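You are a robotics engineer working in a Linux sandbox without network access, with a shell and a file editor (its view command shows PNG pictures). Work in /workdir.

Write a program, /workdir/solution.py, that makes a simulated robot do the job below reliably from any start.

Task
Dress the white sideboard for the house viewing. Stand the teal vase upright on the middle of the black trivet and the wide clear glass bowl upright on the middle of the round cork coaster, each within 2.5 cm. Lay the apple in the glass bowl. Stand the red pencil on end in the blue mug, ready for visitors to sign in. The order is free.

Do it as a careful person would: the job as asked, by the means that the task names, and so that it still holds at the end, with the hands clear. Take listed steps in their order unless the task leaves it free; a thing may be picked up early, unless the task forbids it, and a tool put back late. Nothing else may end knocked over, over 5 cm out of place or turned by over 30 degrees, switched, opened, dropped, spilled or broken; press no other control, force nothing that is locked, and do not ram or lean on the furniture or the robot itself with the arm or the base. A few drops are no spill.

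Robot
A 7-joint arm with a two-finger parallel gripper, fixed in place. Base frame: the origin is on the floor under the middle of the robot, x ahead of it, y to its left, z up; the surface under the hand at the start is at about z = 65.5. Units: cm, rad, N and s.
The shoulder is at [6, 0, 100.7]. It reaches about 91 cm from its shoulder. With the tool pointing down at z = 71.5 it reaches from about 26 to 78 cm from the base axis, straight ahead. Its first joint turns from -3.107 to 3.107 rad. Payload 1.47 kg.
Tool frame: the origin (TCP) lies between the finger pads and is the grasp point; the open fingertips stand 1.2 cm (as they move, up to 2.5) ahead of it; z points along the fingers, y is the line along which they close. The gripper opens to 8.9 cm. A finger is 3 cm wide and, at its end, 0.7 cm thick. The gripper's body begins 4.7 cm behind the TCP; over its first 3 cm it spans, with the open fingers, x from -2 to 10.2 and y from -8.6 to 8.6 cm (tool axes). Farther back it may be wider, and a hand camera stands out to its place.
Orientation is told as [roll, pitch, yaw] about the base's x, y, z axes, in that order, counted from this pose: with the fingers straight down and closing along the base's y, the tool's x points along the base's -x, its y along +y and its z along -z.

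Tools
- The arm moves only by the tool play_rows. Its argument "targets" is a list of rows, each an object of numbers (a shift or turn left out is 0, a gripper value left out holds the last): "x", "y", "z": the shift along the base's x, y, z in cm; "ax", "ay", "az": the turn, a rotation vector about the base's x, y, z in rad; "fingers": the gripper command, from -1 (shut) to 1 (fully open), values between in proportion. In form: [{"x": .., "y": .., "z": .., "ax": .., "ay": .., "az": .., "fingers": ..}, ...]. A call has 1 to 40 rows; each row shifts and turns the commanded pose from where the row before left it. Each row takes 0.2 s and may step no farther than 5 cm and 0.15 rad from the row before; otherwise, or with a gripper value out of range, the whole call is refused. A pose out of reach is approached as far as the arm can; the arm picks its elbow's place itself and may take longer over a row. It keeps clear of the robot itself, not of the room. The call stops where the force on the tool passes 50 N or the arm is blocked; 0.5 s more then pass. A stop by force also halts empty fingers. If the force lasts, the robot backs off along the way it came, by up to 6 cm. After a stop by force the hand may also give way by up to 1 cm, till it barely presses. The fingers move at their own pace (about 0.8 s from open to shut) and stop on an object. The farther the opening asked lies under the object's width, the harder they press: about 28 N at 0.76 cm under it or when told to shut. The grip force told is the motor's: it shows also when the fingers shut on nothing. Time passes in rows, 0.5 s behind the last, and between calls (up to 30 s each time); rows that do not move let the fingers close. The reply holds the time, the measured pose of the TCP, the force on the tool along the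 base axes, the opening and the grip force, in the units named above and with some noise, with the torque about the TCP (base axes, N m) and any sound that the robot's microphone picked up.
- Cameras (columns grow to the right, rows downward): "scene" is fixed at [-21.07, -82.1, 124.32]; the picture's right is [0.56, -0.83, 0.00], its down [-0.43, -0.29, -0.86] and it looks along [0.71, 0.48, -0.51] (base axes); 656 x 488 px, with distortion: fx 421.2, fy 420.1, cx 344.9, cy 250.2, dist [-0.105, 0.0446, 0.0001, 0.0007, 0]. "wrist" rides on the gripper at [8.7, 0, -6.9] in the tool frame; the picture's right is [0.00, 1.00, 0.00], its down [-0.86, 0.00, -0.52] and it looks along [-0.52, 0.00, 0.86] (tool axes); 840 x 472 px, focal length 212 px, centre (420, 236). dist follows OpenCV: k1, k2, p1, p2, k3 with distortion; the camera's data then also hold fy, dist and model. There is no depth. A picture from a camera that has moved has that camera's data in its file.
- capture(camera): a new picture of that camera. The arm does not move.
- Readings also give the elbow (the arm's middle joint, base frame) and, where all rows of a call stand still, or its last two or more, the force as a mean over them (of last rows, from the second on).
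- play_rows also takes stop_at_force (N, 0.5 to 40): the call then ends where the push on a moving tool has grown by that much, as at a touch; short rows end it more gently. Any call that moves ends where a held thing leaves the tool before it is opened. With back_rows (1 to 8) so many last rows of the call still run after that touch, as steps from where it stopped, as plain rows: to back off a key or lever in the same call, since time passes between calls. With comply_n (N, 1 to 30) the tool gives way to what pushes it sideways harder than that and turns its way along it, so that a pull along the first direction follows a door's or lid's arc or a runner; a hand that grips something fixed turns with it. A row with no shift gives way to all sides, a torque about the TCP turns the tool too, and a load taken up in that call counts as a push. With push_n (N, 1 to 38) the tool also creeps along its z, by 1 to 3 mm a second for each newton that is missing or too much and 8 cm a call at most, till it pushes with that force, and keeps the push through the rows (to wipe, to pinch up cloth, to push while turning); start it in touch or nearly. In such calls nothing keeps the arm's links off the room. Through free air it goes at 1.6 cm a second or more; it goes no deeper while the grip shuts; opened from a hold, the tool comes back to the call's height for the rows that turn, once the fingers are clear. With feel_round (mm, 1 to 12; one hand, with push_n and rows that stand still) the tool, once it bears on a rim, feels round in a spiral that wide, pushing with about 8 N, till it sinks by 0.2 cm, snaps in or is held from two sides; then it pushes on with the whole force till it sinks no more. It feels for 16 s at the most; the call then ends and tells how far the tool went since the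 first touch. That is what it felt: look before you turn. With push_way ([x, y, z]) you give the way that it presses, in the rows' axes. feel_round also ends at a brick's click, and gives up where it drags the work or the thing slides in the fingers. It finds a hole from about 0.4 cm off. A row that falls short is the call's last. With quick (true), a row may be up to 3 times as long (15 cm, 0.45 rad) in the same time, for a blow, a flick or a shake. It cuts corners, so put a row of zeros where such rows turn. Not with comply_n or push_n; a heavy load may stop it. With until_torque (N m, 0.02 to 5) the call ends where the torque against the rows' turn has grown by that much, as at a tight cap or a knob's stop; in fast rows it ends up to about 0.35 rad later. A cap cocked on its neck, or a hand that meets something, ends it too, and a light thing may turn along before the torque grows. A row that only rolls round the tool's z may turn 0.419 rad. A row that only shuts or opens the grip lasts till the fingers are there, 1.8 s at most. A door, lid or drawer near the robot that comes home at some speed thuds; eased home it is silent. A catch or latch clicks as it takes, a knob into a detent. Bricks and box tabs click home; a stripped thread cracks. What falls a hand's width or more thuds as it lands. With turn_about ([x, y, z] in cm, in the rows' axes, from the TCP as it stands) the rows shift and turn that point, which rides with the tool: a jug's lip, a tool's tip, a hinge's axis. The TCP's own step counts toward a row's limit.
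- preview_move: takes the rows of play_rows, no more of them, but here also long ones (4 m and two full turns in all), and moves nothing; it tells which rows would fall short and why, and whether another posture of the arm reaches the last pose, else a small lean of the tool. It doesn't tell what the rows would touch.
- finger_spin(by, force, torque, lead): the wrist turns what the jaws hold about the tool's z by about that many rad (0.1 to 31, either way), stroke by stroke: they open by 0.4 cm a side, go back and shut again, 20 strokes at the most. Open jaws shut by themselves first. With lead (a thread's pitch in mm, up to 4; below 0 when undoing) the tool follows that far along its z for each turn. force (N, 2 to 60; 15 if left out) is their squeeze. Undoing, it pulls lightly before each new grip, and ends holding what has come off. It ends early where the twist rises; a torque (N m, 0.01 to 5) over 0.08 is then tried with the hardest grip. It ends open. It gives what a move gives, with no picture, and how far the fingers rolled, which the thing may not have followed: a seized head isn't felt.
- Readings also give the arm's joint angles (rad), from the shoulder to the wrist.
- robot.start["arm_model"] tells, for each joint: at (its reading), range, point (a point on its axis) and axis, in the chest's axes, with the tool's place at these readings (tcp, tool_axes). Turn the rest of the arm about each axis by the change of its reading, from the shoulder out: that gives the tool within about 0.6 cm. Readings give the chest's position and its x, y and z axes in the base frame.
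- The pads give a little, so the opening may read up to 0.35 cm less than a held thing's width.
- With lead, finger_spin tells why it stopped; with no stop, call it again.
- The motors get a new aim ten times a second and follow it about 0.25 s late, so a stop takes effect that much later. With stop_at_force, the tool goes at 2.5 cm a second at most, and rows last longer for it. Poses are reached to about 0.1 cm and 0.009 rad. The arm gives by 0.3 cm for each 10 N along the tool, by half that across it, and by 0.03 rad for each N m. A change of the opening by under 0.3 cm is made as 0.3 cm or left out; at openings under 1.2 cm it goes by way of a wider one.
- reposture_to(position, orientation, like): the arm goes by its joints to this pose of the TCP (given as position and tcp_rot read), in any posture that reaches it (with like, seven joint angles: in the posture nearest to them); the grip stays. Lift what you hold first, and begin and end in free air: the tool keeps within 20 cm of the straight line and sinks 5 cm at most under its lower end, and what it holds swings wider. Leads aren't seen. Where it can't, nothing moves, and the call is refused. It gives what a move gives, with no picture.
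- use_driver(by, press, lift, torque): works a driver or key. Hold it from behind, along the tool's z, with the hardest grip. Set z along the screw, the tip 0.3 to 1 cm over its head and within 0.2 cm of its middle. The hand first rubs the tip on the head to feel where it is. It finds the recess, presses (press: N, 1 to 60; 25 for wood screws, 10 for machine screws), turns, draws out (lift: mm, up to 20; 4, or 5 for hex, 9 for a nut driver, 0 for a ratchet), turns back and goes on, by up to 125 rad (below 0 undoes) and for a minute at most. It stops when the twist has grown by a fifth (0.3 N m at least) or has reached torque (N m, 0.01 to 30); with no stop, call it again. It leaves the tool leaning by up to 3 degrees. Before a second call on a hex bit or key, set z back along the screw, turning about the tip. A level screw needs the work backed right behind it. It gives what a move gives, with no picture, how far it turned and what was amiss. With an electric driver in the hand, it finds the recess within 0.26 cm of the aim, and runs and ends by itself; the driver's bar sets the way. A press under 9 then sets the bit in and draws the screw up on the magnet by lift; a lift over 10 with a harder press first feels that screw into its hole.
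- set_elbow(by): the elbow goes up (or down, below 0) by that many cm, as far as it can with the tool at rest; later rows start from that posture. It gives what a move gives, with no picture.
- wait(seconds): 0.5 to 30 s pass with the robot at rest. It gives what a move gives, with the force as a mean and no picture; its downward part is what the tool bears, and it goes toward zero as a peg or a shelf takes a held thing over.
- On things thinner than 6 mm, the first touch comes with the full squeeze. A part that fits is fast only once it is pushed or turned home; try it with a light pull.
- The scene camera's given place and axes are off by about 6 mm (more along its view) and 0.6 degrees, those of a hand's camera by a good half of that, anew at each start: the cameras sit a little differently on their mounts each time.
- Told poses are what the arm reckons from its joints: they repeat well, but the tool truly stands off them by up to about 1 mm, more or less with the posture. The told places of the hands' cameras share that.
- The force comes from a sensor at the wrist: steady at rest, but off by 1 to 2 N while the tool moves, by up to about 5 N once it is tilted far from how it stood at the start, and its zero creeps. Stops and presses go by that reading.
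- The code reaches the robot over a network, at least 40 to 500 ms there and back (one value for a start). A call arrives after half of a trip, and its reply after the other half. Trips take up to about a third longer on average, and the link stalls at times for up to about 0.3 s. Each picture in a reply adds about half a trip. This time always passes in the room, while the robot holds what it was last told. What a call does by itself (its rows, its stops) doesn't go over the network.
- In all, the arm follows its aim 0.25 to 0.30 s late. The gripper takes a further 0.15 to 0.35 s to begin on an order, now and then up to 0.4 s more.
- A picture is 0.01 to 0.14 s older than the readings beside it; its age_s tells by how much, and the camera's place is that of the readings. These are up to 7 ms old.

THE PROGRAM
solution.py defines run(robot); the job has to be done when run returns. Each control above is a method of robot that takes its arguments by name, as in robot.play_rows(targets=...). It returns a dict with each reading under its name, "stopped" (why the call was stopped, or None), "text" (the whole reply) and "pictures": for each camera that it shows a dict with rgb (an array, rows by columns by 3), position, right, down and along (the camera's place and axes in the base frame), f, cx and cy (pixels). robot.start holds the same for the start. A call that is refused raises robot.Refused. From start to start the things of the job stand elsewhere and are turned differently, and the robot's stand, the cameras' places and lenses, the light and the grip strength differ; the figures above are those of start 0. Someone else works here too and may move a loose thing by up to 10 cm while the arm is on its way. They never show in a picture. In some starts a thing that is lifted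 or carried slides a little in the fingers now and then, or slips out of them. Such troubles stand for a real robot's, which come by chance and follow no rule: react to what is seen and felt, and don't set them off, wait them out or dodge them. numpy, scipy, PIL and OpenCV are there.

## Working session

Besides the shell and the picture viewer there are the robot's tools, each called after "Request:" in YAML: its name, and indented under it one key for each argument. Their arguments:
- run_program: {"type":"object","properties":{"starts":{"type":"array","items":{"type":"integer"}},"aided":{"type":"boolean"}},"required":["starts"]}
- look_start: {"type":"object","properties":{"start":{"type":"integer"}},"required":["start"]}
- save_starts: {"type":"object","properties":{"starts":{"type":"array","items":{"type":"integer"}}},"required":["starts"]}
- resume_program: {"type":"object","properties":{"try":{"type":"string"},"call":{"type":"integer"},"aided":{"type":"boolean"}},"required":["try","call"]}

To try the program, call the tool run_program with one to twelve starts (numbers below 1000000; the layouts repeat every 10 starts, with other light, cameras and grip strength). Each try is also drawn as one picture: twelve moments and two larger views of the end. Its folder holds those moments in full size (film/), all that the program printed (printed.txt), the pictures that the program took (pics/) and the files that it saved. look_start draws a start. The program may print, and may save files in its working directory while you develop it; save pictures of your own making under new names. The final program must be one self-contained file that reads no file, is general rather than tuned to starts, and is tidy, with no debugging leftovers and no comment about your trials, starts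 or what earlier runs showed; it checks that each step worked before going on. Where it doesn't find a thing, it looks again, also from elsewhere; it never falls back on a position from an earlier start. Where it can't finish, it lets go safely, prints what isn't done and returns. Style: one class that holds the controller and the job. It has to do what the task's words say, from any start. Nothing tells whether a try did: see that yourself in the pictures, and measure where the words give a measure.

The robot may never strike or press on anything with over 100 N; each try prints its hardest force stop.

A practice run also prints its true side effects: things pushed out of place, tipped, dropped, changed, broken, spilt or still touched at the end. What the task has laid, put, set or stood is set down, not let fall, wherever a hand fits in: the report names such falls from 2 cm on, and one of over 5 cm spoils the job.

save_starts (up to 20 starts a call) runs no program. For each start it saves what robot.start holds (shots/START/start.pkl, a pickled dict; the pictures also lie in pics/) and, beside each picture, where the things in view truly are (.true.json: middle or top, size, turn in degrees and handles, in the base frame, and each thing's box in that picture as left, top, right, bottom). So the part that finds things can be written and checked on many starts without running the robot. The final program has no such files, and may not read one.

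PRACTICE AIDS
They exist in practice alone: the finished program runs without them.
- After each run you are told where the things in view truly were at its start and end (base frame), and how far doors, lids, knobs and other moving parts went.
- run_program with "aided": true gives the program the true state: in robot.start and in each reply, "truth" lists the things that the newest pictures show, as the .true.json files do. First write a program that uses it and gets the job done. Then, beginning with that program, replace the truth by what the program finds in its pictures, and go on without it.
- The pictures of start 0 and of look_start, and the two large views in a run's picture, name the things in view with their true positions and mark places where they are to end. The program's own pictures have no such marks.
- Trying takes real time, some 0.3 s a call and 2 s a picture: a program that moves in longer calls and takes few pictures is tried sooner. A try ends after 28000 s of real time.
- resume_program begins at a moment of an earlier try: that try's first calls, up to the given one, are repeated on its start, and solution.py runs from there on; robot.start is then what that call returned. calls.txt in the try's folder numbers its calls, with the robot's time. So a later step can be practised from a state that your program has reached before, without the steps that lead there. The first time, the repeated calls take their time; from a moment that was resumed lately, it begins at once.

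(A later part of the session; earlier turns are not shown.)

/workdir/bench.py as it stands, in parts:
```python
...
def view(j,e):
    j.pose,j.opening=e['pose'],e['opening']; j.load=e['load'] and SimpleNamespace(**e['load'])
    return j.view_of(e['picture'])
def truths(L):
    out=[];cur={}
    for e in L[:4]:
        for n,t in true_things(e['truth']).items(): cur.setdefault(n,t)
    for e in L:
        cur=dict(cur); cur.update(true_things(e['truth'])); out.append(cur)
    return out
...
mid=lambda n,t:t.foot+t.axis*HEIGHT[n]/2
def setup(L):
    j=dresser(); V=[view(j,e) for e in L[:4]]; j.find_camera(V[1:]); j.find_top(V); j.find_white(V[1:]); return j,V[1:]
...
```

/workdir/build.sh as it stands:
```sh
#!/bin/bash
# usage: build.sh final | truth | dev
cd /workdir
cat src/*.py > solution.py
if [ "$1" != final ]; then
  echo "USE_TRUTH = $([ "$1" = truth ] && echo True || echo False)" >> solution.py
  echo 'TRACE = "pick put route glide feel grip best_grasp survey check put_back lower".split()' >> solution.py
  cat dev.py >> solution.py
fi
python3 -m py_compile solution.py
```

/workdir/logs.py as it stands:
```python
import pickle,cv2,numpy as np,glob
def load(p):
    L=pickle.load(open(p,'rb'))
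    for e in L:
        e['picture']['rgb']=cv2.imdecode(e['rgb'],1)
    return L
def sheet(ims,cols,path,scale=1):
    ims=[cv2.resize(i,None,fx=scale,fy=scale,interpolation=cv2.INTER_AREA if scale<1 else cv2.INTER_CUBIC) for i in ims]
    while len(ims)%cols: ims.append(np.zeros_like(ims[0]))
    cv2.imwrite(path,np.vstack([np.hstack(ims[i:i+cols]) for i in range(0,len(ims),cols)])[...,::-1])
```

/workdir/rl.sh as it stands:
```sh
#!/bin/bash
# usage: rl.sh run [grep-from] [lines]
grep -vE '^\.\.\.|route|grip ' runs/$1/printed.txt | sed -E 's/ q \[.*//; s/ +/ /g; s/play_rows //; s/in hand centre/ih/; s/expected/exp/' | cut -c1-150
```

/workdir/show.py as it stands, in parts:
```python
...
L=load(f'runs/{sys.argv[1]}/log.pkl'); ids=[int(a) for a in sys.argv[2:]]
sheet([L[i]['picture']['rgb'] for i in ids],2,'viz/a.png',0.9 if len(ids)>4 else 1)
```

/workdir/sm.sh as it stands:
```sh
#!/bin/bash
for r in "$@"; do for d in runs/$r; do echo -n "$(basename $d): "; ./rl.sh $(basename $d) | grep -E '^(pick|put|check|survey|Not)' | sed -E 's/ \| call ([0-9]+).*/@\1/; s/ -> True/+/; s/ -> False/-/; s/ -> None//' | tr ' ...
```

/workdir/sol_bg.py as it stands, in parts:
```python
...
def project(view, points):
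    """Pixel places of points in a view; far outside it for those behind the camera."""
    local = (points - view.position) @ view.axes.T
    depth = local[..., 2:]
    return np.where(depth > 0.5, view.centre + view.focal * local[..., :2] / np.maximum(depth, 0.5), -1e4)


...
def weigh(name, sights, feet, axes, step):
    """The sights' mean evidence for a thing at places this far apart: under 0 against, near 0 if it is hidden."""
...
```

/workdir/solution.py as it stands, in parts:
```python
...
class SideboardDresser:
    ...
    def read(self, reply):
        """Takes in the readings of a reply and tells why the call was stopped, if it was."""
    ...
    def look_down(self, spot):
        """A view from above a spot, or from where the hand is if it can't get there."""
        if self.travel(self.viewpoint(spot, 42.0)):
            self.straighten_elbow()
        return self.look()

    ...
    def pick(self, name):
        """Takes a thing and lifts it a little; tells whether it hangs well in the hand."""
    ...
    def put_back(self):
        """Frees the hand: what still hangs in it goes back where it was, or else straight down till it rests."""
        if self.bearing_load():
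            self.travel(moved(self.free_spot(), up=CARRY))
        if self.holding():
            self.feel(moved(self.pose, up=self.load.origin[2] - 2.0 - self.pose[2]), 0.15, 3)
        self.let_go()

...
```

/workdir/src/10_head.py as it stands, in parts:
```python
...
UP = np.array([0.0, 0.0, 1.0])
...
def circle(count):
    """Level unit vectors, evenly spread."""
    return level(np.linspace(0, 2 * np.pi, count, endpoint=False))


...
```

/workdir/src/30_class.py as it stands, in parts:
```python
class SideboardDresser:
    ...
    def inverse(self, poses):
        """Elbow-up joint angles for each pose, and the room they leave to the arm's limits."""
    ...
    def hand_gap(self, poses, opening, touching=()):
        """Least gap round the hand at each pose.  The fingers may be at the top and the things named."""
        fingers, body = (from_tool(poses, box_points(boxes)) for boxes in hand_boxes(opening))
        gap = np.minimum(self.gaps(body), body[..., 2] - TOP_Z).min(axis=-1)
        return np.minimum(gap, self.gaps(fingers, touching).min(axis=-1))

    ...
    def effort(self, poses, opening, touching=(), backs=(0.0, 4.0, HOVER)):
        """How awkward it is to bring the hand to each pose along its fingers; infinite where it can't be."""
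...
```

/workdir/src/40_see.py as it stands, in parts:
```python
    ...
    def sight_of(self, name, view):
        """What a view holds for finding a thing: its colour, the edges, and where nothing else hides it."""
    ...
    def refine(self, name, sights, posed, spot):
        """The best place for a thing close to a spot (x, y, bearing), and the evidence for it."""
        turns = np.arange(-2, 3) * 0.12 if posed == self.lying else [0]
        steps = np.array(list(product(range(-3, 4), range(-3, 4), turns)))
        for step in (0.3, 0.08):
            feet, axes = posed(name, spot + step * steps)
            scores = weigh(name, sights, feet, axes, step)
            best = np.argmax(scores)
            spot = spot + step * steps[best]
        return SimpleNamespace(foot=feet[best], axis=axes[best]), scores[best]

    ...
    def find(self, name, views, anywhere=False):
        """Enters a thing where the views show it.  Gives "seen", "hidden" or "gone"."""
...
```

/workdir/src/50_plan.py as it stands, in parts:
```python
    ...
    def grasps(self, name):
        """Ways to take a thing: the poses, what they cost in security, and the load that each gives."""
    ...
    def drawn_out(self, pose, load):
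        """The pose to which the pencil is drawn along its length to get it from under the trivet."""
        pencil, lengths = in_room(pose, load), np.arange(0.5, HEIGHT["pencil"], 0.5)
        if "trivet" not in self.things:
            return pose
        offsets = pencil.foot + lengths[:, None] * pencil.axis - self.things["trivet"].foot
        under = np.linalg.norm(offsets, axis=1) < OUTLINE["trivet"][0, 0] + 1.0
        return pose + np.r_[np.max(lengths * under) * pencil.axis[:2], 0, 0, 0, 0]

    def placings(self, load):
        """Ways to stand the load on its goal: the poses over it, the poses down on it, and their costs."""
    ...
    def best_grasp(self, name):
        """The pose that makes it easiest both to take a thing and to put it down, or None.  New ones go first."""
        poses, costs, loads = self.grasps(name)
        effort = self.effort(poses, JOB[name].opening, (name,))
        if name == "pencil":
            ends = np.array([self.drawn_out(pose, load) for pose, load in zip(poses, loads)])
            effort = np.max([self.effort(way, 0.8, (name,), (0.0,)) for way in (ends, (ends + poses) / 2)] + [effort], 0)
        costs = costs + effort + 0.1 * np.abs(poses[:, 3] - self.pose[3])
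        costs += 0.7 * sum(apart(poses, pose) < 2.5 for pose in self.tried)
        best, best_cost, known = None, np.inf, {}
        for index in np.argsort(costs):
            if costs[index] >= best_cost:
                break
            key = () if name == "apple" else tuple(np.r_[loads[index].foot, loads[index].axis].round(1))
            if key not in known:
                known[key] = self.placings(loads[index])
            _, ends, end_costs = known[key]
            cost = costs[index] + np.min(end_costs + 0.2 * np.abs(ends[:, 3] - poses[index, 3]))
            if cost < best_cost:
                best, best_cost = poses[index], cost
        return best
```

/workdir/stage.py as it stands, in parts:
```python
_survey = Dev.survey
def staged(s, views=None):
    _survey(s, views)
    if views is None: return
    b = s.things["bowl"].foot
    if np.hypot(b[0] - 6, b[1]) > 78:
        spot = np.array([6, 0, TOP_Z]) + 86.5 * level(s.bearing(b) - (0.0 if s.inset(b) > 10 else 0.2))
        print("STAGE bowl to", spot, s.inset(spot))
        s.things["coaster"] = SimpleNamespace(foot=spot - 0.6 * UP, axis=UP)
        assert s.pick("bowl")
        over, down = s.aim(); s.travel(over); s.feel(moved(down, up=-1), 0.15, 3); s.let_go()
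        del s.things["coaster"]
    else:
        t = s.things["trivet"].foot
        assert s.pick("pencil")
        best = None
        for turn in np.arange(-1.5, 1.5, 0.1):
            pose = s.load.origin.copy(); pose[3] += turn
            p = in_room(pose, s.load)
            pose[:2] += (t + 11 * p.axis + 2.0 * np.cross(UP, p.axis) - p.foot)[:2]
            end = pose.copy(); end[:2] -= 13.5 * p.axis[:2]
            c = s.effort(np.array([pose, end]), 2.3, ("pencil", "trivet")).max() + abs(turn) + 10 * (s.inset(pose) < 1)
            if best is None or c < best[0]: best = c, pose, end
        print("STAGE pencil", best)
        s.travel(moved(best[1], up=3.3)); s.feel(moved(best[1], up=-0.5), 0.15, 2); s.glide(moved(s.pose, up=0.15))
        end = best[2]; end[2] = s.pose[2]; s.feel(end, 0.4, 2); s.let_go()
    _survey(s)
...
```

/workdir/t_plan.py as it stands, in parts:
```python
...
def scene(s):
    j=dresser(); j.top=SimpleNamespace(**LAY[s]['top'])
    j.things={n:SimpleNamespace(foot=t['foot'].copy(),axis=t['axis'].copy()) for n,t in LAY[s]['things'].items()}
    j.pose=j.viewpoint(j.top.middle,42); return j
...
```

Request:
run_program:
  starts: [5,8,2]
  aided: true

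```text
start 5: the program crashed; ended at 39 s after 15 calls; force stops 0; side effects: none; picture: runs/017_start5/film.png
truly, at the start (base frame, cm): teal vase middle [73.3, 27.3, 76.0], turned -133.0 degrees; trivet top [44.9, 16.8, 67.3], turned -7.0 degrees; glass candle bowl middle [9.4, 81.1, 69.5], turned 65.0 degrees; apple middle [5.3, 49.1, 68.8], turned -163.0 degrees; pencil middle [14.5, 47.7, 65.9], turned -136.0 degrees; mug middle [40.0, 56.8, 70.2], turned 67.0 degrees; trivet middle [44.9, 16.8, 66.4], turned -7.0 degrees; lid middle [30.5, 45.8, 77.9], turned -135.0 degrees; small dish middle [56.7, 3.4, 67.0], turned -135.0 degrees; candle tin middle [30.5, 45.8, 71.9], turned -135.0 degrees
truly, at the end (base frame, cm): teal vase middle [73.3, 27.3, 76.0], turned -133.0 degrees; trivet top [44.9, 16.8, 67.3], turned -7.0 degrees; glass candle bowl middle [9.4, 81.1, 69.5], turned 65.0 degrees; coaster top [14.0, 62.5, 66.1], turned -75.0 degrees; apple middle [5.3, 49.1, 68.8], turned -163.0 degrees; pencil middle [14.5, 47.7, 65.9], turned -136.0 degrees; mug middle [40.0, 56.8, 70.2], turned 67.0 degrees; coaster middle [14.0, 62.5, 65.8], turned -75.0 degrees; lid middle [30.5, 45.8, 77.9], turned -135.0 degrees
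................................................................................................................................................................................................................................................................................................................................................................................................................................................................................................................................................................................................................................................................................................................................................................................................................................................................................................................................................................................................................................................................................................................................................................................................................................................................................................................................................................................................................................................................................................................................................................................................................................................................................................................................................................................................................................................................................................................................................................................
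Traceback (most recent call last):
  File "solution.py", line 1169, in run
    try: d.run()
         ~~~~~^^
  File "solution.py", line 1062, in run
    self.work()
    ~~~~~~~~~^^
  File "solution.py", line 1050, in work
    self.survey(views)
    ~~~~~~~~~~~^^^^^^^
  File "solution.py", line 1187, in staged
    assert s.pick("bowl")
           ~~~~~~^^^^^^^^
AssertionError

start 8: the program crashed; ended at 63 s after 27 calls; force stops 0; side effects: none; picture: runs/017_start8/film.png
truly, at the start (base frame, cm): teal vase middle [69.9, 32.0, 76.0], turned -170.0 degrees; trivet top [48.8, 18.7, 67.3], turned -114.0 degrees; glass candle bowl middle [11.3, 72.7, 69.5], turned -7.0 degrees; coaster top [30.5, 57.3, 66.1], turned -145.0 degrees; apple middle [18.7, 42.2, 68.8], turned 2.0 degrees; pencil middle [34.0, 23.3, 65.9], turned -132.0 degrees; mug middle [50.5, 46.8, 70.2], turned 111.0 degrees; trivet middle [48.8, 18.7, 66.4], turned -114.0 degrees; lid middle [36.8, 38.2, 77.9], turned -135.0 degrees; small dish middle [62.9, -4.2, 67.0], turned -135.0 degrees
truly, at the end (base frame, cm): teal vase middle [69.9, 32.0, 76.0], turned -170.0 degrees; trivet top [48.8, 18.7, 67.3], turned -114.0 degrees; glass candle bowl middle [11.3, 72.7, 69.5], turned -7.0 degrees; coaster top [30.5, 57.3, 66.1], turned -145.0 degrees; apple middle [18.7, 42.2, 68.8], turned 2.0 degrees; pencil middle [33.7, 23.3, 65.9], turned -133.0 degrees; mug middle [50.5, 46.8, 70.2], turned 111.0 degrees; trivet middle [48.8, 18.7, 66.4], turned -114.0 degrees; candle tin middle [36.8, 38.2, 71.9], turned -135.0 degrees; lid middle [36.8, 38.2, 77.9], turned -135.0 degrees; sliding sideboard door middle [18.9, 31.1, 39.0], slid to 0.0 (shut 0.0, open 39.0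); coaster middle [30.5, 57.3, 65.8], turned -145.0 degrees; small dish middle [62.9, -4.2, 67.0], turned -135.0 degrees
truly, parts that move: sliding sideboard door slides from 0 (shut) to 390 (open) mm: 0 at the start, 0 to 0 on the way, 0 at the end
............................................................................................................................................................................................................................................................................................................................................................................................................................................................................................................................................................................................................................................................................................................................................................................................................................................................................................................................................................................................................................................................................................................................................................................................................................................................................................................................................................................................................................................................................................................................................................................................................................................................................................................................................................................................................................................................................................................................................................................
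Traceback (most recent call last):
  File "solution.py", line 1169, in run
    try: d.run()
         ~~~~~^^
  File "solution.py", line 1062, in run
    self.work()
    ~~~~~~~~~^^
  File "solution.py", line 1050, in work
    self.survey(views)
    ~~~~~~~~~~~^^^^^^^
  File "solution.py", line 1192, in staged
    assert s.pick("pencil")
           ~~~~~~^^^^^^^^^^
AssertionError

start 2: the program ran to its end; ended at 427 s after 159 calls; force stops 0; side effects: none; picture: runs/017_start2/film.png
truly, at the start (base frame, cm): teal vase middle [66.8, -30.4, 76.0], turned -156.0 degrees; trivet top [46.8, -28.5, 67.3], turned 82.0 degrees; glass candle bowl middle [32.2, 42.8, 69.5], turned 75.0 degrees; coaster top [62.3, 35.3, 66.1], turned -20.0 degrees; apple middle [39.5, 28.5, 68.8], turned 18.0 degrees; pencil middle [42.2, 16.1, 65.9], turned -144.0 degrees; mug middle [62.9, -12.4, 70.2], turned -96.0 degrees; lid middle [49.0, -4.6, 77.9], turned 180.0 degrees; candle tin middle [49.0, -4.6, 71.9], turned 180.0 degrees; trivet middle [46.8, -28.5, 66.4], turned 82.0 degrees
truly, at the end (base frame, cm): teal vase middle [47.2, -28.8, 77.8], turned -149.0 degrees; trivet top [47.0, -28.8, 67.3], turned 82.0 degrees; glass candle bowl middle [62.6, 35.3, 70.1], turned 81.0 degrees; coaster top [62.3, 35.3, 66.1], turned -20.0 degrees; apple middle [62.7, 35.3, 69.7], turned 25.0 degrees; pencil middle [62.5, -8.9, 73.2], turned -72.0 degrees; mug middle [62.9, -12.4, 70.2], turned -96.0 degrees; coaster middle [62.3, 35.3, 65.8], turned -20.0 degrees; lid middle [49.0, -4.6, 77.9], turned 180.0 degrees
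truly, parts that move: white sideboard upper dining drawer slides from 0 (shut) to 320 (open) mm: 0 at the start, 0 to 0 on the way, 0 at the end; sliding sideboard door slides from 0 (shut) to 390 (open) mm: 0 at the start, 0 to 0 on the way, 0 at the end; white sideboard upper lounge drawer slides from 0 (shut) to 320 (open) mm: 0 at the start, 0 to 0 on the way, 0 at the end
..................................................................................................................................................................................................................................................................................................................................................................................................................................................................................................................................................................................................................................................................................................................................................................................................................................................................................................................................................................................................................................................................................................................................................................................................................................................................................................................................................................................................................................................................................................................................................................................................................................................................................................................................................................................................................................................................................................................................................................................................................................................................................................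.................................................................................................................................................................................................................................................................................................................................................................................................................................................................................................
```

```bash
cd /workdir; grep STAGE runs/017_*/printed.txt | cut -c1-250; ./rl.sh 017_start5 | head -5 | cut -c1-170; ./rl.sh 017_start8 | head -20 | cut -c1-170; ./sm.sh 017_start2
```

```text
runs/017_start2/printed.txt:STAGE pencil (np.float64(3.667278519578656), array([34.  , -8.36, 68.36,  2.05,  0.  , -0.24]), array([ 40.17, -20.37,  68.36,   2.05,   0.  ,  -0.24]))
runs/017_start5/printed.txt:STAGE bowl to [ 9.87 86.41 65.5 ] 10.915971671208201
survey list -> None | call 14
STAGE bowl to [ 9.87 86.41 65.5 ] 10.915971671208201
 best_grasp bowl -> None | call 15
pick bowl -> False | call 15 at [ 2.09 70.04 97.22 0.76 0.01 0.55] w 3.65 F [0.2 0.1 0.4]
Traceback (most recent call last):
survey list -> None | call 14
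 best_grasp pencil -> [31.65 20.72 68.29 0.86 0. 0.12] | call 15
 ! 18 set_elbow 48.8 ['out of reach, approached as far as the arm can: row 1'] [30.83, 19.75, 79.23] [-0.2, -0.2, -0.1] 2.28
 find pencil pic 4 seen score [0.65] err 0.1 [33.86 23.35 65.9 ]
 feel [31.39 20.6 72.76 0.84 0. 0.12] 0.45 5 -> False | call 20 at [31.42 20.67 72.79 0.84 0. 0.12] w 2.28 F [-0.2 -0.2 0.1]
 find pencil pic 5 seen score [0.65] err 0.3 [33.78 23.43 65.9 ]
 feel [31.57 21.05 68.99 0.82 0. 0.12] 0.45 5 -> False | call 22 at [31.64 21. 69.03 0.81 0. 0.12] w 2.28 F [ 0. -0.2 0.2]
 find pencil pic 6 seen score [0.65] err 0.3 [33.78 23.43 65.9 ]
 ! 24 59.0 stopped in row 12: touch [] [31.74, 21.14, 68.19] [-0.2, -0.3, 0.9] 2.28
 feel [31.73 21.1 67.94 0.81 0. 0.12] 0.08 3 -> True | call 24 at [31.74 21.14 68.19 0.81 0. 0.12] w 2.28 F [-0.2 -0.3 0.9]
 ! 27 63.0 stopped in row 4: the held thing left the tool [] [31.71, 21.09, 71.54] [0.0, -0.2, 0.0] 0.0
 glide [31.77 21.12 71.6 0.81 0. 0.12] -> False | call 27 at [31.71 21.09 71.54 0.81 0. 0.12] w 0.0 F [ 0. -0.2 0. ]
pick pencil -> False | call 27 at [31.71 21.09 71.54 0.81 0. 0.12] w 0.0 F [ 0. -0.2 0. ]
Traceback (most recent call last):
 File "solution.py", line 1169, in run
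 try: d.run()
017_start2: survey list@15 pick pencil+@28 survey@49 pick bowl+@60 put bowl+@69 check bowl+@70 pick apple+@82 put apple+@94 check apple+@95 pick pencil+@111 put pencil+@122 check pencil+@123 pick vase+@136 put vase+@146 check vase+@147 survey None@159 
```

```bash
cd /workdir; grep -E 'grip|feel|glide' runs/017_start8/printed.txt | cut -c1-120 | tail -5; sed -n '24,28p' runs/017_start8/calls.txt | cut -c1-200; ./rl.sh 017_start2 | awk '/check apple/{c++} c>=1' | cut -c1-150 | head -16; grep -E 'find pencil|pencil \[' runs/017_start2/printed.txt | sed -n 4,7p | cut -c1-150
cat > t_far.py <<'E'
from t_plan import *
j=scene(5)
spot=np.array([9.87,86.41,65.5]); j.things['coaster']=SimpleNamespace(foot=spot-0.6*UP,axis=UP)
P,c,loads=j.grasps('bowl'); e=j.effort(P,3.6,('bowl',))
for k in np.flatnonzero((P[:,5]>0.8)&np.isfinite(e))[:4]:
    o,d,cc=j.placings(loads[k]); m=np.argmin(abs(d[:,3]-1.4)); print(P[k].round(2),e[k].round(1),cc.min(),d[m].round(2),j.inverse(d[m:m+1])[1],j.hand_gap(d[m],3.0,('bowl','coaster')))
E
python3 t_far.py
```

```text
  feel [31.39 20.6  72.76  0.84  0.    0.12] 0.45 5 -> False | call 20 at [31.42 20.67 72.79  0.84  0.    0.12] w 2.28 F
  feel [31.57 21.05 68.99  0.82  0.    0.12] 0.45 5 -> False | call 22 at [31.64 21.   69.03  0.81  0.    0.12] w 2.28 F
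  feel [31.73 21.1  67.94  0.81  0.    0.12] 0.08 3 -> True | call 24 at [31.74 21.14 68.19  0.81  0.    0.12] w 2.28 F 
  grip 0.0 -> None | call 26 w 0.73
  glide [31.77 21.12 71.6   0.81  0.    0.12] -> False | call 27 at [31.71 21.09 71.54  0.81  0.    0.12] w 0.0 F [ 0.  
24 59.0 s play_rows
25 60.3 s play_rows
26 61.5 s play_rows
27 63.0 s play_rows
check apple -> True | call 95
 best_grasp pencil -> [ 38.97 -18.36 68.51 -1.11 0. 0.36] | call 96
 ! 100 set_elbow 280.3 ['out of reach, approached as far as the arm can: row 1'] [37.28, -14.89, 78.83] [0.5, 0.2, -0.1] 2.27
 find pencil pic 25 seen score [0.38 0.38] err 1.1 [ 41.55 -22.74 65.9 ]
 feel [ 38.42 -16.67 72.72 -1.1 0. 0.36] 0.45 5 -> False | call 102 at [ 38.48 -16.64 72.69 -1.1 -0. 0.36] w 2.27 F [0.3 0.3 0.1]
 find pencil pic 26 seen score [0.37 0.4 ] err 1.2 [ 41.63 -22.66 65.9 ]
 feel [ 39.12 -17.78 69.17 -1.1 0. 0.36] 0.45 5 -> False | call 104 at [ 39.03 -17.84 69.14 -1.09 0.01 0.36] w 2.27 F [0.4 0.1 0.2]
 find pencil pic 27 seen score [0.37 0.41] err 1.2 [ 41.55 -22.66 65.9 ]
 ! 106 294.6 stopped in row 14: touch [] [39.18, -18.1, 68.37] [-0.3, 0.1, 0.4] 2.27
 feel [ 39.22 -18.18 68.11 -1.09 0.01 0.36] 0.08 3 -> True | call 106 at [ 39.18 -18.1 68.37 -1.09 0. 0.36] w 2.27 F [-0.3 0.1 0.4]
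 load pencil pic 28 swing -0.22 slide 1.6 err 0.3 tilt 20
pick pencil -> True | call 111 at [34.53 -9.21 71.81 -1.09 0.01 0.36] w 0.76 F [ 0.2 0.5 -0.6]
 load pencil pic 29 swing -0.30 slide 1.6 err 0.2 tilt 68
 find mug pic 29 seen score [0.33 0.32] err 0.2 [ 63.24 -10.54 70.25]
 feel [62.13 -7.41 83.65 -1.23 -0. -0.46] 0.4 4 -> False | call 118 at [62.27 -7.37 83.79 -1.23 0. -0.46] w 0.76 F [0.3 0.1 0. ]
 find apple pic 30 hidden score [-0.02 0. ] err 0.0 
   * pic 8 call 41 pencil [41.9, -23.8, 65.9] tilt 18 z [65.4, 66.4] 
    find pencil pic 10 seen score [0.17 0.19] err 1.0 [ 41.33 -23.04  65.9 ]
    find pencil pic 25 seen score [0.38 0.38] err 1.1 [ 41.55 -22.74  65.9 ]
    find pencil pic 26 seen score [0.37 0.4 ] err 1.2 [ 41.63 -22.66  65.9 ]
[11.84 77.22 74.27  0.74 -0.28  0.9 ] 2.0 inf [14.33 85.38 74.27  1.53 -0.28  0.9 ] [0.17] 0.18453801061468234
[ 5.74 83.86 74.27  0.74  0.28  0.9 ] 3.3 inf [ 5.33 85.79 74.27  1.53  0.28  0.9 ] [0.17] 0.18453801061468234
[12.76 77.99 74.27  1.01 -0.28  0.9 ] 1.9 inf [14.33 85.38 74.27  1.53 -0.28  0.9 ] [0.17] 0.18453801061468234
[ 5.15 82.82 74.27  1.01  0.28  0.9 ] 1.9 inf [ 5.33 85.79 74.27  1.53  0.28  0.9 ] [0.17] 0.18453801061468234
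```

```bash
cd /workdir; ./build.sh dev; cat > t7.py <<'E'
from bench import *
L=load('runs/017_start2/log.pkl'); j,V=setup(L); T=truths(L); ims=[]
for i in (25,26,27,28):
    e=L[i]; j.things={k:SimpleNamespace(**t) for k,t in e['things'].items()}; v=view(j,e); j.load=None
    im=e['picture']['rgb'].copy()
    if i<28:
        S=j.sight_of('pencil',v); j.find('pencil',[v]); t=j.things['pencil']; tr=T[i]['pencil']
        for th,col in ((t,(0,255,0)),(tr,(0,0,255))):
            for d in (0,17.2): cv2.circle(im,tuple(project(v,th.foot+d*th.axis).astype(int)),5 if d else 9,col,1)
        for sg in (1,-1):
            sh=np.arange(-2,2.1,0.4); ax=np.tile(t.axis*sg,(len(sh),1)); print(i,sg,weigh('pencil',[S],mid('pencil',t)+sh[:,None]*t.axis-8.6*ax,ax,0.1).round(2))
    ims.append(im)
sheet(ims,2,'viz/a.png')
E
python3 t7.py
```

```text
25 1 [0.36 0.35 0.33 0.31 0.36 0.38 0.31 0.29 0.27 0.28 0.29]
25 -1 [0.28 0.37 0.44 0.38 0.33 0.28 0.33 0.35 0.29 0.23 0.2 ]
26 1 [0.36 0.33 0.34 0.32 0.37 0.37 0.29 0.29 0.3  0.29 0.28]
26 -1 [0.3  0.38 0.43 0.37 0.34 0.3  0.34 0.35 0.27 0.23 0.22]
27 1 [0.36 0.34 0.34 0.3  0.35 0.37 0.29 0.29 0.28 0.28 0.28]
27 -1 [0.28 0.36 0.43 0.37 0.34 0.28 0.33 0.34 0.26 0.23 0.21]
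```

View /workdir/viz/a.png

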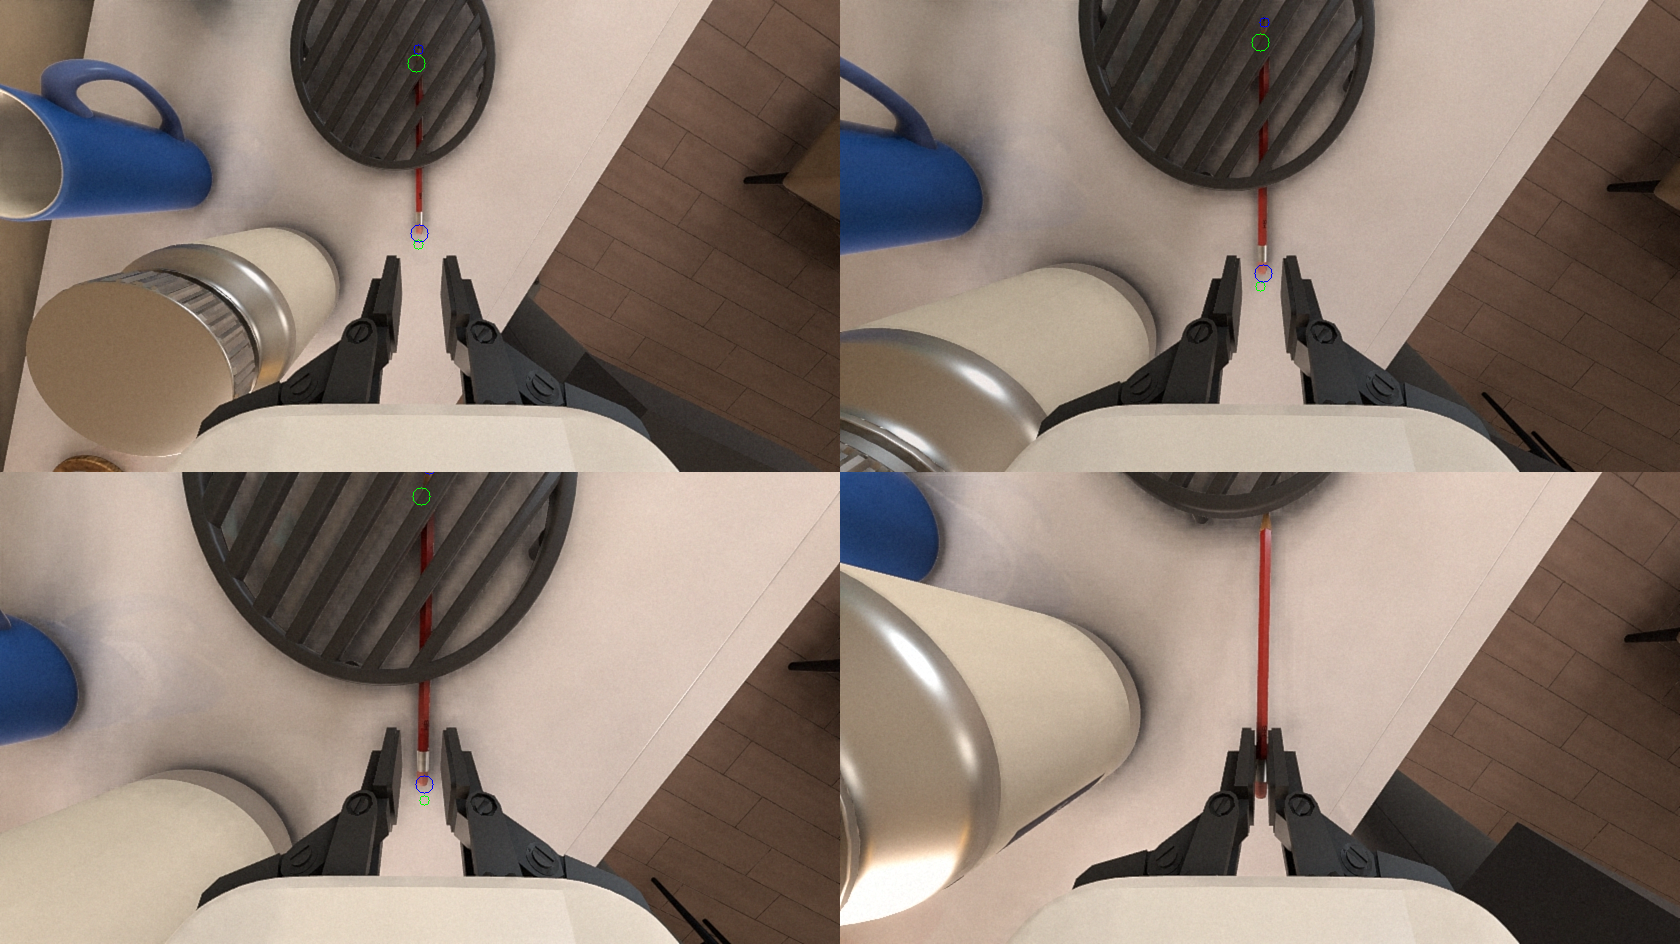

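```bash
cd /workdir; cat > ed.py <<'E'
def sub(p,a,b):
    p='src/'+p; s=open(p).read(); assert s.count(a)==1,(p,a,s.count(a)); open(p,'w').write(s.replace(a,b))
E
python3 - <<'E'
from ed import *
sub('40_see.py','''            feet, axes = posed(name, spot + step * steps)
            scores = weigh(name, sights, feet, axes, step)
            best = np.argmax(scores)
            spot = spot + step * steps[best]
''','''            spots = spot + step * steps
            if name == "pencil":
                spots = np.vstack([spots, spots + (0, 0, np.pi)])
            feet, axes = posed(name, spots)
            scores = weigh(name, sights, feet, axes, step)
            best = np.argmax(scores)
            spot = spots[best]
''')
sub('50_plan.py','np.max(lengths * under) * pencil.axis[:2]','np.max((lengths + 1.5) * under) * pencil.axis[:2]')
sub('50_plan.py','''        best, best_cost, known = None, np.inf, {}
''','''        best, best_cost, known = None, np.inf, {}
        thing = self.things.pop(name)
''')
sub('50_plan.py','''                best, best_cost = poses[index], cost
        return best
''','''                best, best_cost = poses[index], cost
        self.things[name] = thing
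        return best
''')
s=open('stage.py').read()
s=s.replace('assert s.pick("bowl")','assert retry(s, "bowl")').replace('assert s.pick("pencil")','assert retry(s, "pencil")')
s=s.replace('def staged(','''def retry(s, n):
    for _ in range(3):
        if s.pick(n): return True
        if s.load: s.put_back()
        s.find(n, [s.look_down(s.things[n].foot)], True)
def staged(''')
open('stage.py','w').write(s)
E
./build.sh dev; python3 t_far.py | head -2;  cat stage.py >> solution.py
```

```text
[11.84 77.22 74.27  0.74 -0.28  0.9 ] 2.0 inf [14.33 85.38 74.27  1.53 -0.28  0.9 ] [0.17] 0.18453801061468234
[ 5.74 83.86 74.27  0.74  0.28  0.9 ] 3.3 inf [ 5.33 85.79 74.27  1.53  0.28  0.9 ] [0.17] 0.18453801061468234
```

Request:
run_program:
  starts: [5,8,10]
  aided: true

```text
start 5: the program ran to its end; ended at 519 s after 261 calls; force stops 0; side effects: none; picture: runs/018_start5/film.png
truly, at the start (base frame, cm): teal vase middle [73.3, 27.3, 76.0], turned -133.0 degrees; trivet top [44.9, 16.8, 67.3], turned -7.0 degrees; glass candle bowl middle [9.4, 81.1, 69.5], turned 65.0 degrees; apple middle [5.3, 49.1, 68.8], turned -163.0 degrees; pencil middle [14.5, 47.7, 65.9], turned -136.0 degrees; mug middle [40.0, 56.8, 70.2], turned 67.0 degrees; trivet middle [44.9, 16.8, 66.4], turned -7.0 degrees; lid middle [30.5, 45.8, 77.9], turned -135.0 degrees; small dish middle [56.7, 3.4, 67.0], turned -135.0 degrees; candle tin middle [30.5, 45.8, 71.9], turned -135.0 degrees
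truly, at the end (base frame, cm): teal vase middle [45.4, 16.7, 77.8], turned -133.0 degrees; trivet top [44.9, 16.8, 67.3], turned -7.0 degrees; glass candle bowl middle [14.0, 62.7, 70.1], turned 67.0 degrees; apple middle [13.9, 62.8, 69.8], turned -154.0 degrees; pencil middle [24.4, 57.3, 65.9], turned -152.0 degrees; mug middle [40.0, 56.8, 70.2], turned 67.0 degrees; coaster middle [14.0, 62.5, 65.8], turned -75.0 degrees; lid middle [30.5, 45.8, 77.9], turned -135.0 degrees
.......................................................................................................................................................................................................................................................................................................................................................................................................................................................................................................................................................................................................................................................................................................................................................................................................................................................................................................................................................................................................................................................................................................................................................................................................................................................................................................................................................................................................................................................................................................................................................................................................................................................................................................................................................................................................................................................................................................................................................................................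............................................................................................................................................................................................................................................................................................................................................................................................................................................................................................................................................................................................................

start 8: the program ran to its end; ended at 332 s after 158 calls; force stops 0; side effects: none; picture: runs/018_start8/film.png
truly, at the start (base frame, cm): teal vase middle [69.9, 32.0, 76.0], turned -170.0 degrees; trivet top [48.8, 18.7, 67.3], turned -114.0 degrees; glass candle bowl middle [11.3, 72.7, 69.5], turned -7.0 degrees; coaster top [30.5, 57.3, 66.1], turned -145.0 degrees; apple middle [18.7, 42.2, 68.8], turned 2.0 degrees; pencil middle [34.0, 23.3, 65.9], turned -132.0 degrees; mug middle [50.5, 46.8, 70.2], turned 111.0 degrees; trivet middle [48.8, 18.7, 66.4], turned -114.0 degrees; lid middle [36.8, 38.2, 77.9], turned -135.0 degrees; small dish middle [62.9, -4.2, 67.0], turned -135.0 degrees
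truly, at the end (base frame, cm): teal vase middle [48.8, 19.3, 77.8], turned -172.0 degrees; glass candle bowl middle [30.7, 57.4, 70.1], turned -7.0 degrees; coaster top [30.6, 57.3, 66.1], turned -145.0 degrees; apple middle [30.7, 57.3, 69.7], turned -5.0 degrees; pencil middle [52.7, 43.9, 73.3], turned -43.0 degrees; mug middle [50.5, 46.8, 70.2], turned 111.0 degrees; coaster middle [30.6, 57.3, 65.8], turned -145.0 degrees
truly, parts that move: sliding sideboard door slides from 0 (shut) to 390 (open) mm: 0 at the start, 0 to 0 on the way, 0 at the end
.....................................................................................................................................................................................................................................................................................................................................................................................................................................................................................................................................................................................................................................................................................................................................................................................................................................................................................................................................................................................................................................................................................................................................................................................................................................................................................................................................................................................................................................................................................................................................................................................................................................................................................................................................................................................................................................................................................................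..............................................................................................................................................................................................................................................................................................................................................................................................................................................................................................................................................................................................................................................................................................

start 10: the program ran to its end; ended at 319 s after 150 calls; force stops 0; side effects: none; picture: runs/018_start10/film.png
truly, at the start (base frame, cm): teal vase middle [40.7, -66.6, 76.0], turned -94.0 degrees; trivet top [17.3, -53.0, 67.3], turned 43.0 degrees; glass candle bowl middle [88.3, -0.6, 69.5], turned -59.0 degrees; coaster top [64.7, -19.6, 66.1], turned 180.0 degrees; apple middle [68.4, -2.1, 68.8], turned -95.0 degrees; pencil middle [29.4, -30.0, 65.9], turned 49.0 degrees; mug middle [58.6, -51.4, 70.2], turned -73.0 degrees; lid middle [47.4, -36.1, 77.9], turned 135.0 degrees; candle tin middle [47.4, -36.1, 71.9], turned 135.0 degrees
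truly, at the end (base frame, cm): teal vase middle [17.3, -53.2, 77.8], turned -109.0 degrees; trivet top [17.3, -53.0, 67.3], turned 43.0 degrees; glass candle bowl middle [64.5, -19.3, 70.1], turned -50.0 degrees; coaster top [64.7, -19.6, 66.1], turned 180.0 degrees; apple middle [64.4, -19.3, 69.8], turned -98.0 degrees; pencil middle [57.8, -51.6, 73.3], turned 73.0 degrees; mug middle [58.6, -51.4, 70.2], turned -73.0 degrees; coaster middle [64.7, -19.6, 65.8], turned 180.0 degrees; lid middle [47.4, -36.1, 77.9], turned 135.0 degrees
truly, parts that move: white sideboard upper dining drawer slides from 0 (shut) to 320 (open) mm: 0 at the start, 0 to 0 on the way, 0 at the end; white sideboard upper lounge drawer slides from 0 (shut) to 320 (open) mm: 0 at the start, 0 to 0 on the way, 0 at the end; sliding sideboard door slides from 0 (shut) to 390 (open) mm: 0 at the start, 0 to 0 on the way, 0 at the end
............................................................................................................................................................................................................................................................................................................................................................................................................................................................................................................................................................................................................................................................................................................................................................................................................................................................................................................................................................................................................................................................................................................................................................................................................................................................................................................................................................................................................................................................................................................................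.......................................................................................................................................................................................................................................................................................................................................................................................................................................................................................................................................................................................................................................................................................................................................................................................................................................................................................................................................................................................................................................................................
```

```bash
cd /workdir; ./sm.sh '018_*'; grep -h -E 'STAGE|best_grasp bowl|load bowl' runs/018_start{5,10}/printed.txt | cut -c1-110; ./rl.sh 018_start5 | awk '/check apple/{c++} c>=1' | cut -c1-170 | head -44
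```

```text
018_start10: survey list@13 pick bowl+@25 survey@40 pick bowl+@52 put bowl+@61 check bowl+@62 pick apple+@73 put apple+@86 check apple+@87 pick pencil+@103 put pencil+@114 check pencil+@115 pick vase+@126 put vase+@136 check vase+@137 survey None@150 
018_start5: survey list@14 pick bowl+@26 survey@42 pick bowl+@54 put bowl-@55 put_back@57 survey None@70 pick bowl+@82 put bowl+@91 check bowl+@92 pick apple+@103 put apple+@116 check apple+@117 pick pencil-@128 put_back@130 survey None@141 pick pencil-@153 put_back@155 survey None@168 pick pencil+@183 put pencil-@186 put_back@188 survey None@201 pick vase+@212 put vase+@221 check vase+@222 pick pencil-@223 survey None@236 pick pencil-@237 survey None@249 pick pencil-@250 survey None@261 Not done: the pencil isn't where it belongs, at the mug. 
018_start8: survey list@14 pick pencil+@29 survey@51 pick bowl+@62 put bowl+@71 check bowl+@72 pick apple+@83 put apple+@96 check apple+@97 pick pencil+@113 put pencil+@124 check pencil+@125 pick vase+@136 put vase+@146 check vase+@147 survey None@158 
STAGE bowl to [ 9.87 86.41 65.5 ] 10.917900219635538
  best_grasp bowl -> [13.67 79.04 74.27  1.26 -0.28  0.9 ] | call 15
    load bowl pic 7 swing 0.00 slide 0.2 err 0.3 tilt 1
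  best_grasp bowl -> [14.05 84.26 74.27  1.26 -0.28  0.9 ] | call 43
    load bowl pic 14 swing 0.00 slide 0.6 err 0.7 tilt 0
  best_grasp bowl -> [ 8.68 75.85 73.28  0.95  0.28  0.15] | call 71
    load bowl pic 21 swing 0.00 slide 0.2 err 0.5 tilt 1
    load bowl pic 22 swing 0.00 slide 0.2 err 0.3 tilt 1
    load bowl pic 23 swing 0.00 slide 0.0 err 0.2 tilt 1
STAGE bowl to [ 90.63 -17.88  65.5 ] 7.269197188179856
  best_grasp bowl -> [85.67 -4.14 74.27 -0.53 -0.28  0.9 ] | call 14
    load bowl pic 7 swing 0.04 slide 0.0 err 0.3 tilt 1
  best_grasp bowl -> [ 87.86 -21.56  74.27  -0.47  -0.28   0.9 ] | call 41
    load bowl pic 14 swing 0.00 slide 0.2 err 0.5 tilt 1
    load bowl pic 15 swing 0.00 slide 0.4 err 0.6 tilt 1
    load bowl pic 16 swing -0.04 slide 0.4 err 0.5 tilt 1
check apple -> True | call 117
 best_grasp pencil -> [10.35 43.89 68.56 0.76 0. 0.48] | call 118
 find pencil pic 32 seen score [0.65] err 0.1 [14.58 47.65 65.9 ]
 feel [ 9.05 42.34 72.55 0.77 0. 0.48] 0.45 5 -> False | call 122 at [ 9.09 42.37 72.58 0.76 0. 0.48] w 2.23 F [0.1 0.2 0.2]
 find pencil pic 33 seen score [0.65] err 0.1 [14.58 47.65 65.9 ]
 feel [10.27 43.59 69.18 0.76 0. 0.48] 0.45 5 -> False | call 124 at [10.22 43.63 69.11 0.76 0. 0.48] w 2.23 F [0.1 0.3 0.3]
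 * pic 34 call 125 pencil [20.5, 52.6, 65.9] tilt 0 z [65.5, 66.3] 
 find pencil pic 34 seen score [0.24 0.48] err 6.9 [15.72 47.65 65.9 ]
 ! 126 255.0 stopped in row 14: touch [] [10.59, 44.02, 68.35] [0.1, -0.1, 1.0] 2.23
 feel [10.59 43.98 68.14 0.76 0. 0.48] 0.08 3 -> True | call 126 at [10.59 44.02 68.35 0.76 0. 0.48] w 2.23 F [ 0.1 -0.1 1. ]
pick pencil -> False | call 128 at [10.61 44.02 68.43 0.76 0. 0.48] w 0.0 F [ 0.1 -0.2 0.4]
put_back -> None | call 130
 find tin pic 37 seen score [0.62 0.62] err 0.3 [30.63 45.58 72.05]
 find mug pic 37 seen score [1.42] err 0.3 [39.46 54.85 70.25]
 find trivet pic 37 seen score [1.02] err 0.3 [44.63 16.7 66.4 ]
 find coaster pic 37 seen score [0.19 0.19] err 0.3 [14.3 62.37 65.8 ]
 find dish pic 37 seen score [0.7] err 0.3 [56.43 3.21 66.95]
 find pencil pic 37 seen score [0.14 0.4 ] err 5.4 [16.7 48.79 65.9 ]
survey None -> None | call 141
 best_grasp pencil -> [12.77 44.81 68.56 0.79 0. 0.48] | call 142
 ! 145 set_elbow 295.8 ['out of reach, approached as far as the arm can: row 1'] [9.23, 41.2, 78.34] [0.0, 0.2, 0.3] 2.35
 find pencil pic 38 seen score [0.32 0.65] err 3.8 [17.76 49.93 65.9 ]
 feel [11.56 43.86 72.55 0.78 0. 0.48] 0.45 5 -> False | call 147 at [11.66 43.87 72.6 0.78 0. 0.48] w 2.35 F [0.1 0. 0.5]
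 find pencil pic 39 seen score [0.46 0.63] err 2.2 [18.9 51.07 65.9 ]
 feel [13.45 45.93 69.17 0.76 0. 0.36] 0.45 5 -> False | call 149 at [13.46 46.05 69.24 0.76 -0. 0.35] w 2.35 F [-0.1 -0.2 0.3]
 find pencil pic 40 seen score [0.55] err 1.4 [19.64 51.45 65.9 ]
 ! 151 307.8 stopped in row 14: touch [] [13.7, 46.27, 68.29] [0.1, 0.3, 0.5] 2.35
 feel [13.74 46.31 68.21 0.76 -0. 0.35] 0.08 3 -> True | call 151 at [13.7 46.27 68.29 0.76 -0. 0.35] w 2.35 F [0.1 0.3 0.5]
pick pencil -> False | call 153 at [13.7 46.27 68.38 0.76 -0. 0.35] w 0.0 F [0. 0.2 0.3]
put_back -> None | call 155
 find tin pic 43 seen score [0.63 0.63] err 0.3 [30.63 45.58 72.05]
 find mug pic 43 seen score [1.43] err 0.3 [39.46 54.85 70.25]
 find trivet pic 43 seen score [1.03] err 0.3 [44.63 16.7 66.4 ]
 find coaster pic 43 seen score [0.19 0.19] err 0.4 [14.38 62.45 65.8 ]
 find dish pic 43 seen score [0.68] err 0.4 [56.43 3.13 66.95]
survey None -> None | call 168
 best_grasp pencil -> [16.55 48.67 68.56 0.76 0. 0.48] | call 169
 ! 172 set_elbow 352.9 ['out of reach, approached as far as the arm can: row 1'] [12.83, 45.14, 78.38] [0.1, 0.1, 0.0] 2.28
 find pencil pic 44 seen score [0.65] err 0.2 [20.54 52.43 65.9 ]
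 feel [15.06 47.06 72.55 0.78 0. 0.48] 0.45 5 -> False | call 174 at [15.09 47.07 72.48 0.78 0. 0.48] w 2.28 F [-0.1 0.4 0.6]
 find pencil pic 45 seen score [0.65] err 0.1 [20.54 52.51 65.9 ]
 feel [16.27 48.41 69.18 0.77 0. 0.48] 0.45 5 -> False | call 176 at [16.3 48.48 69.17 0.76 -0.01 0.48] w 2.28 F [0. 0.3 0.7]
 find pencil pic 46 seen score [0.65] err 0.0 [20.46 52.59 65.9 ]
 ! 178 363.3 stopped in row 13: touch [] [16.62, 48.65, 68.34] [0.0, 0.2, 0.6] 2.28
```

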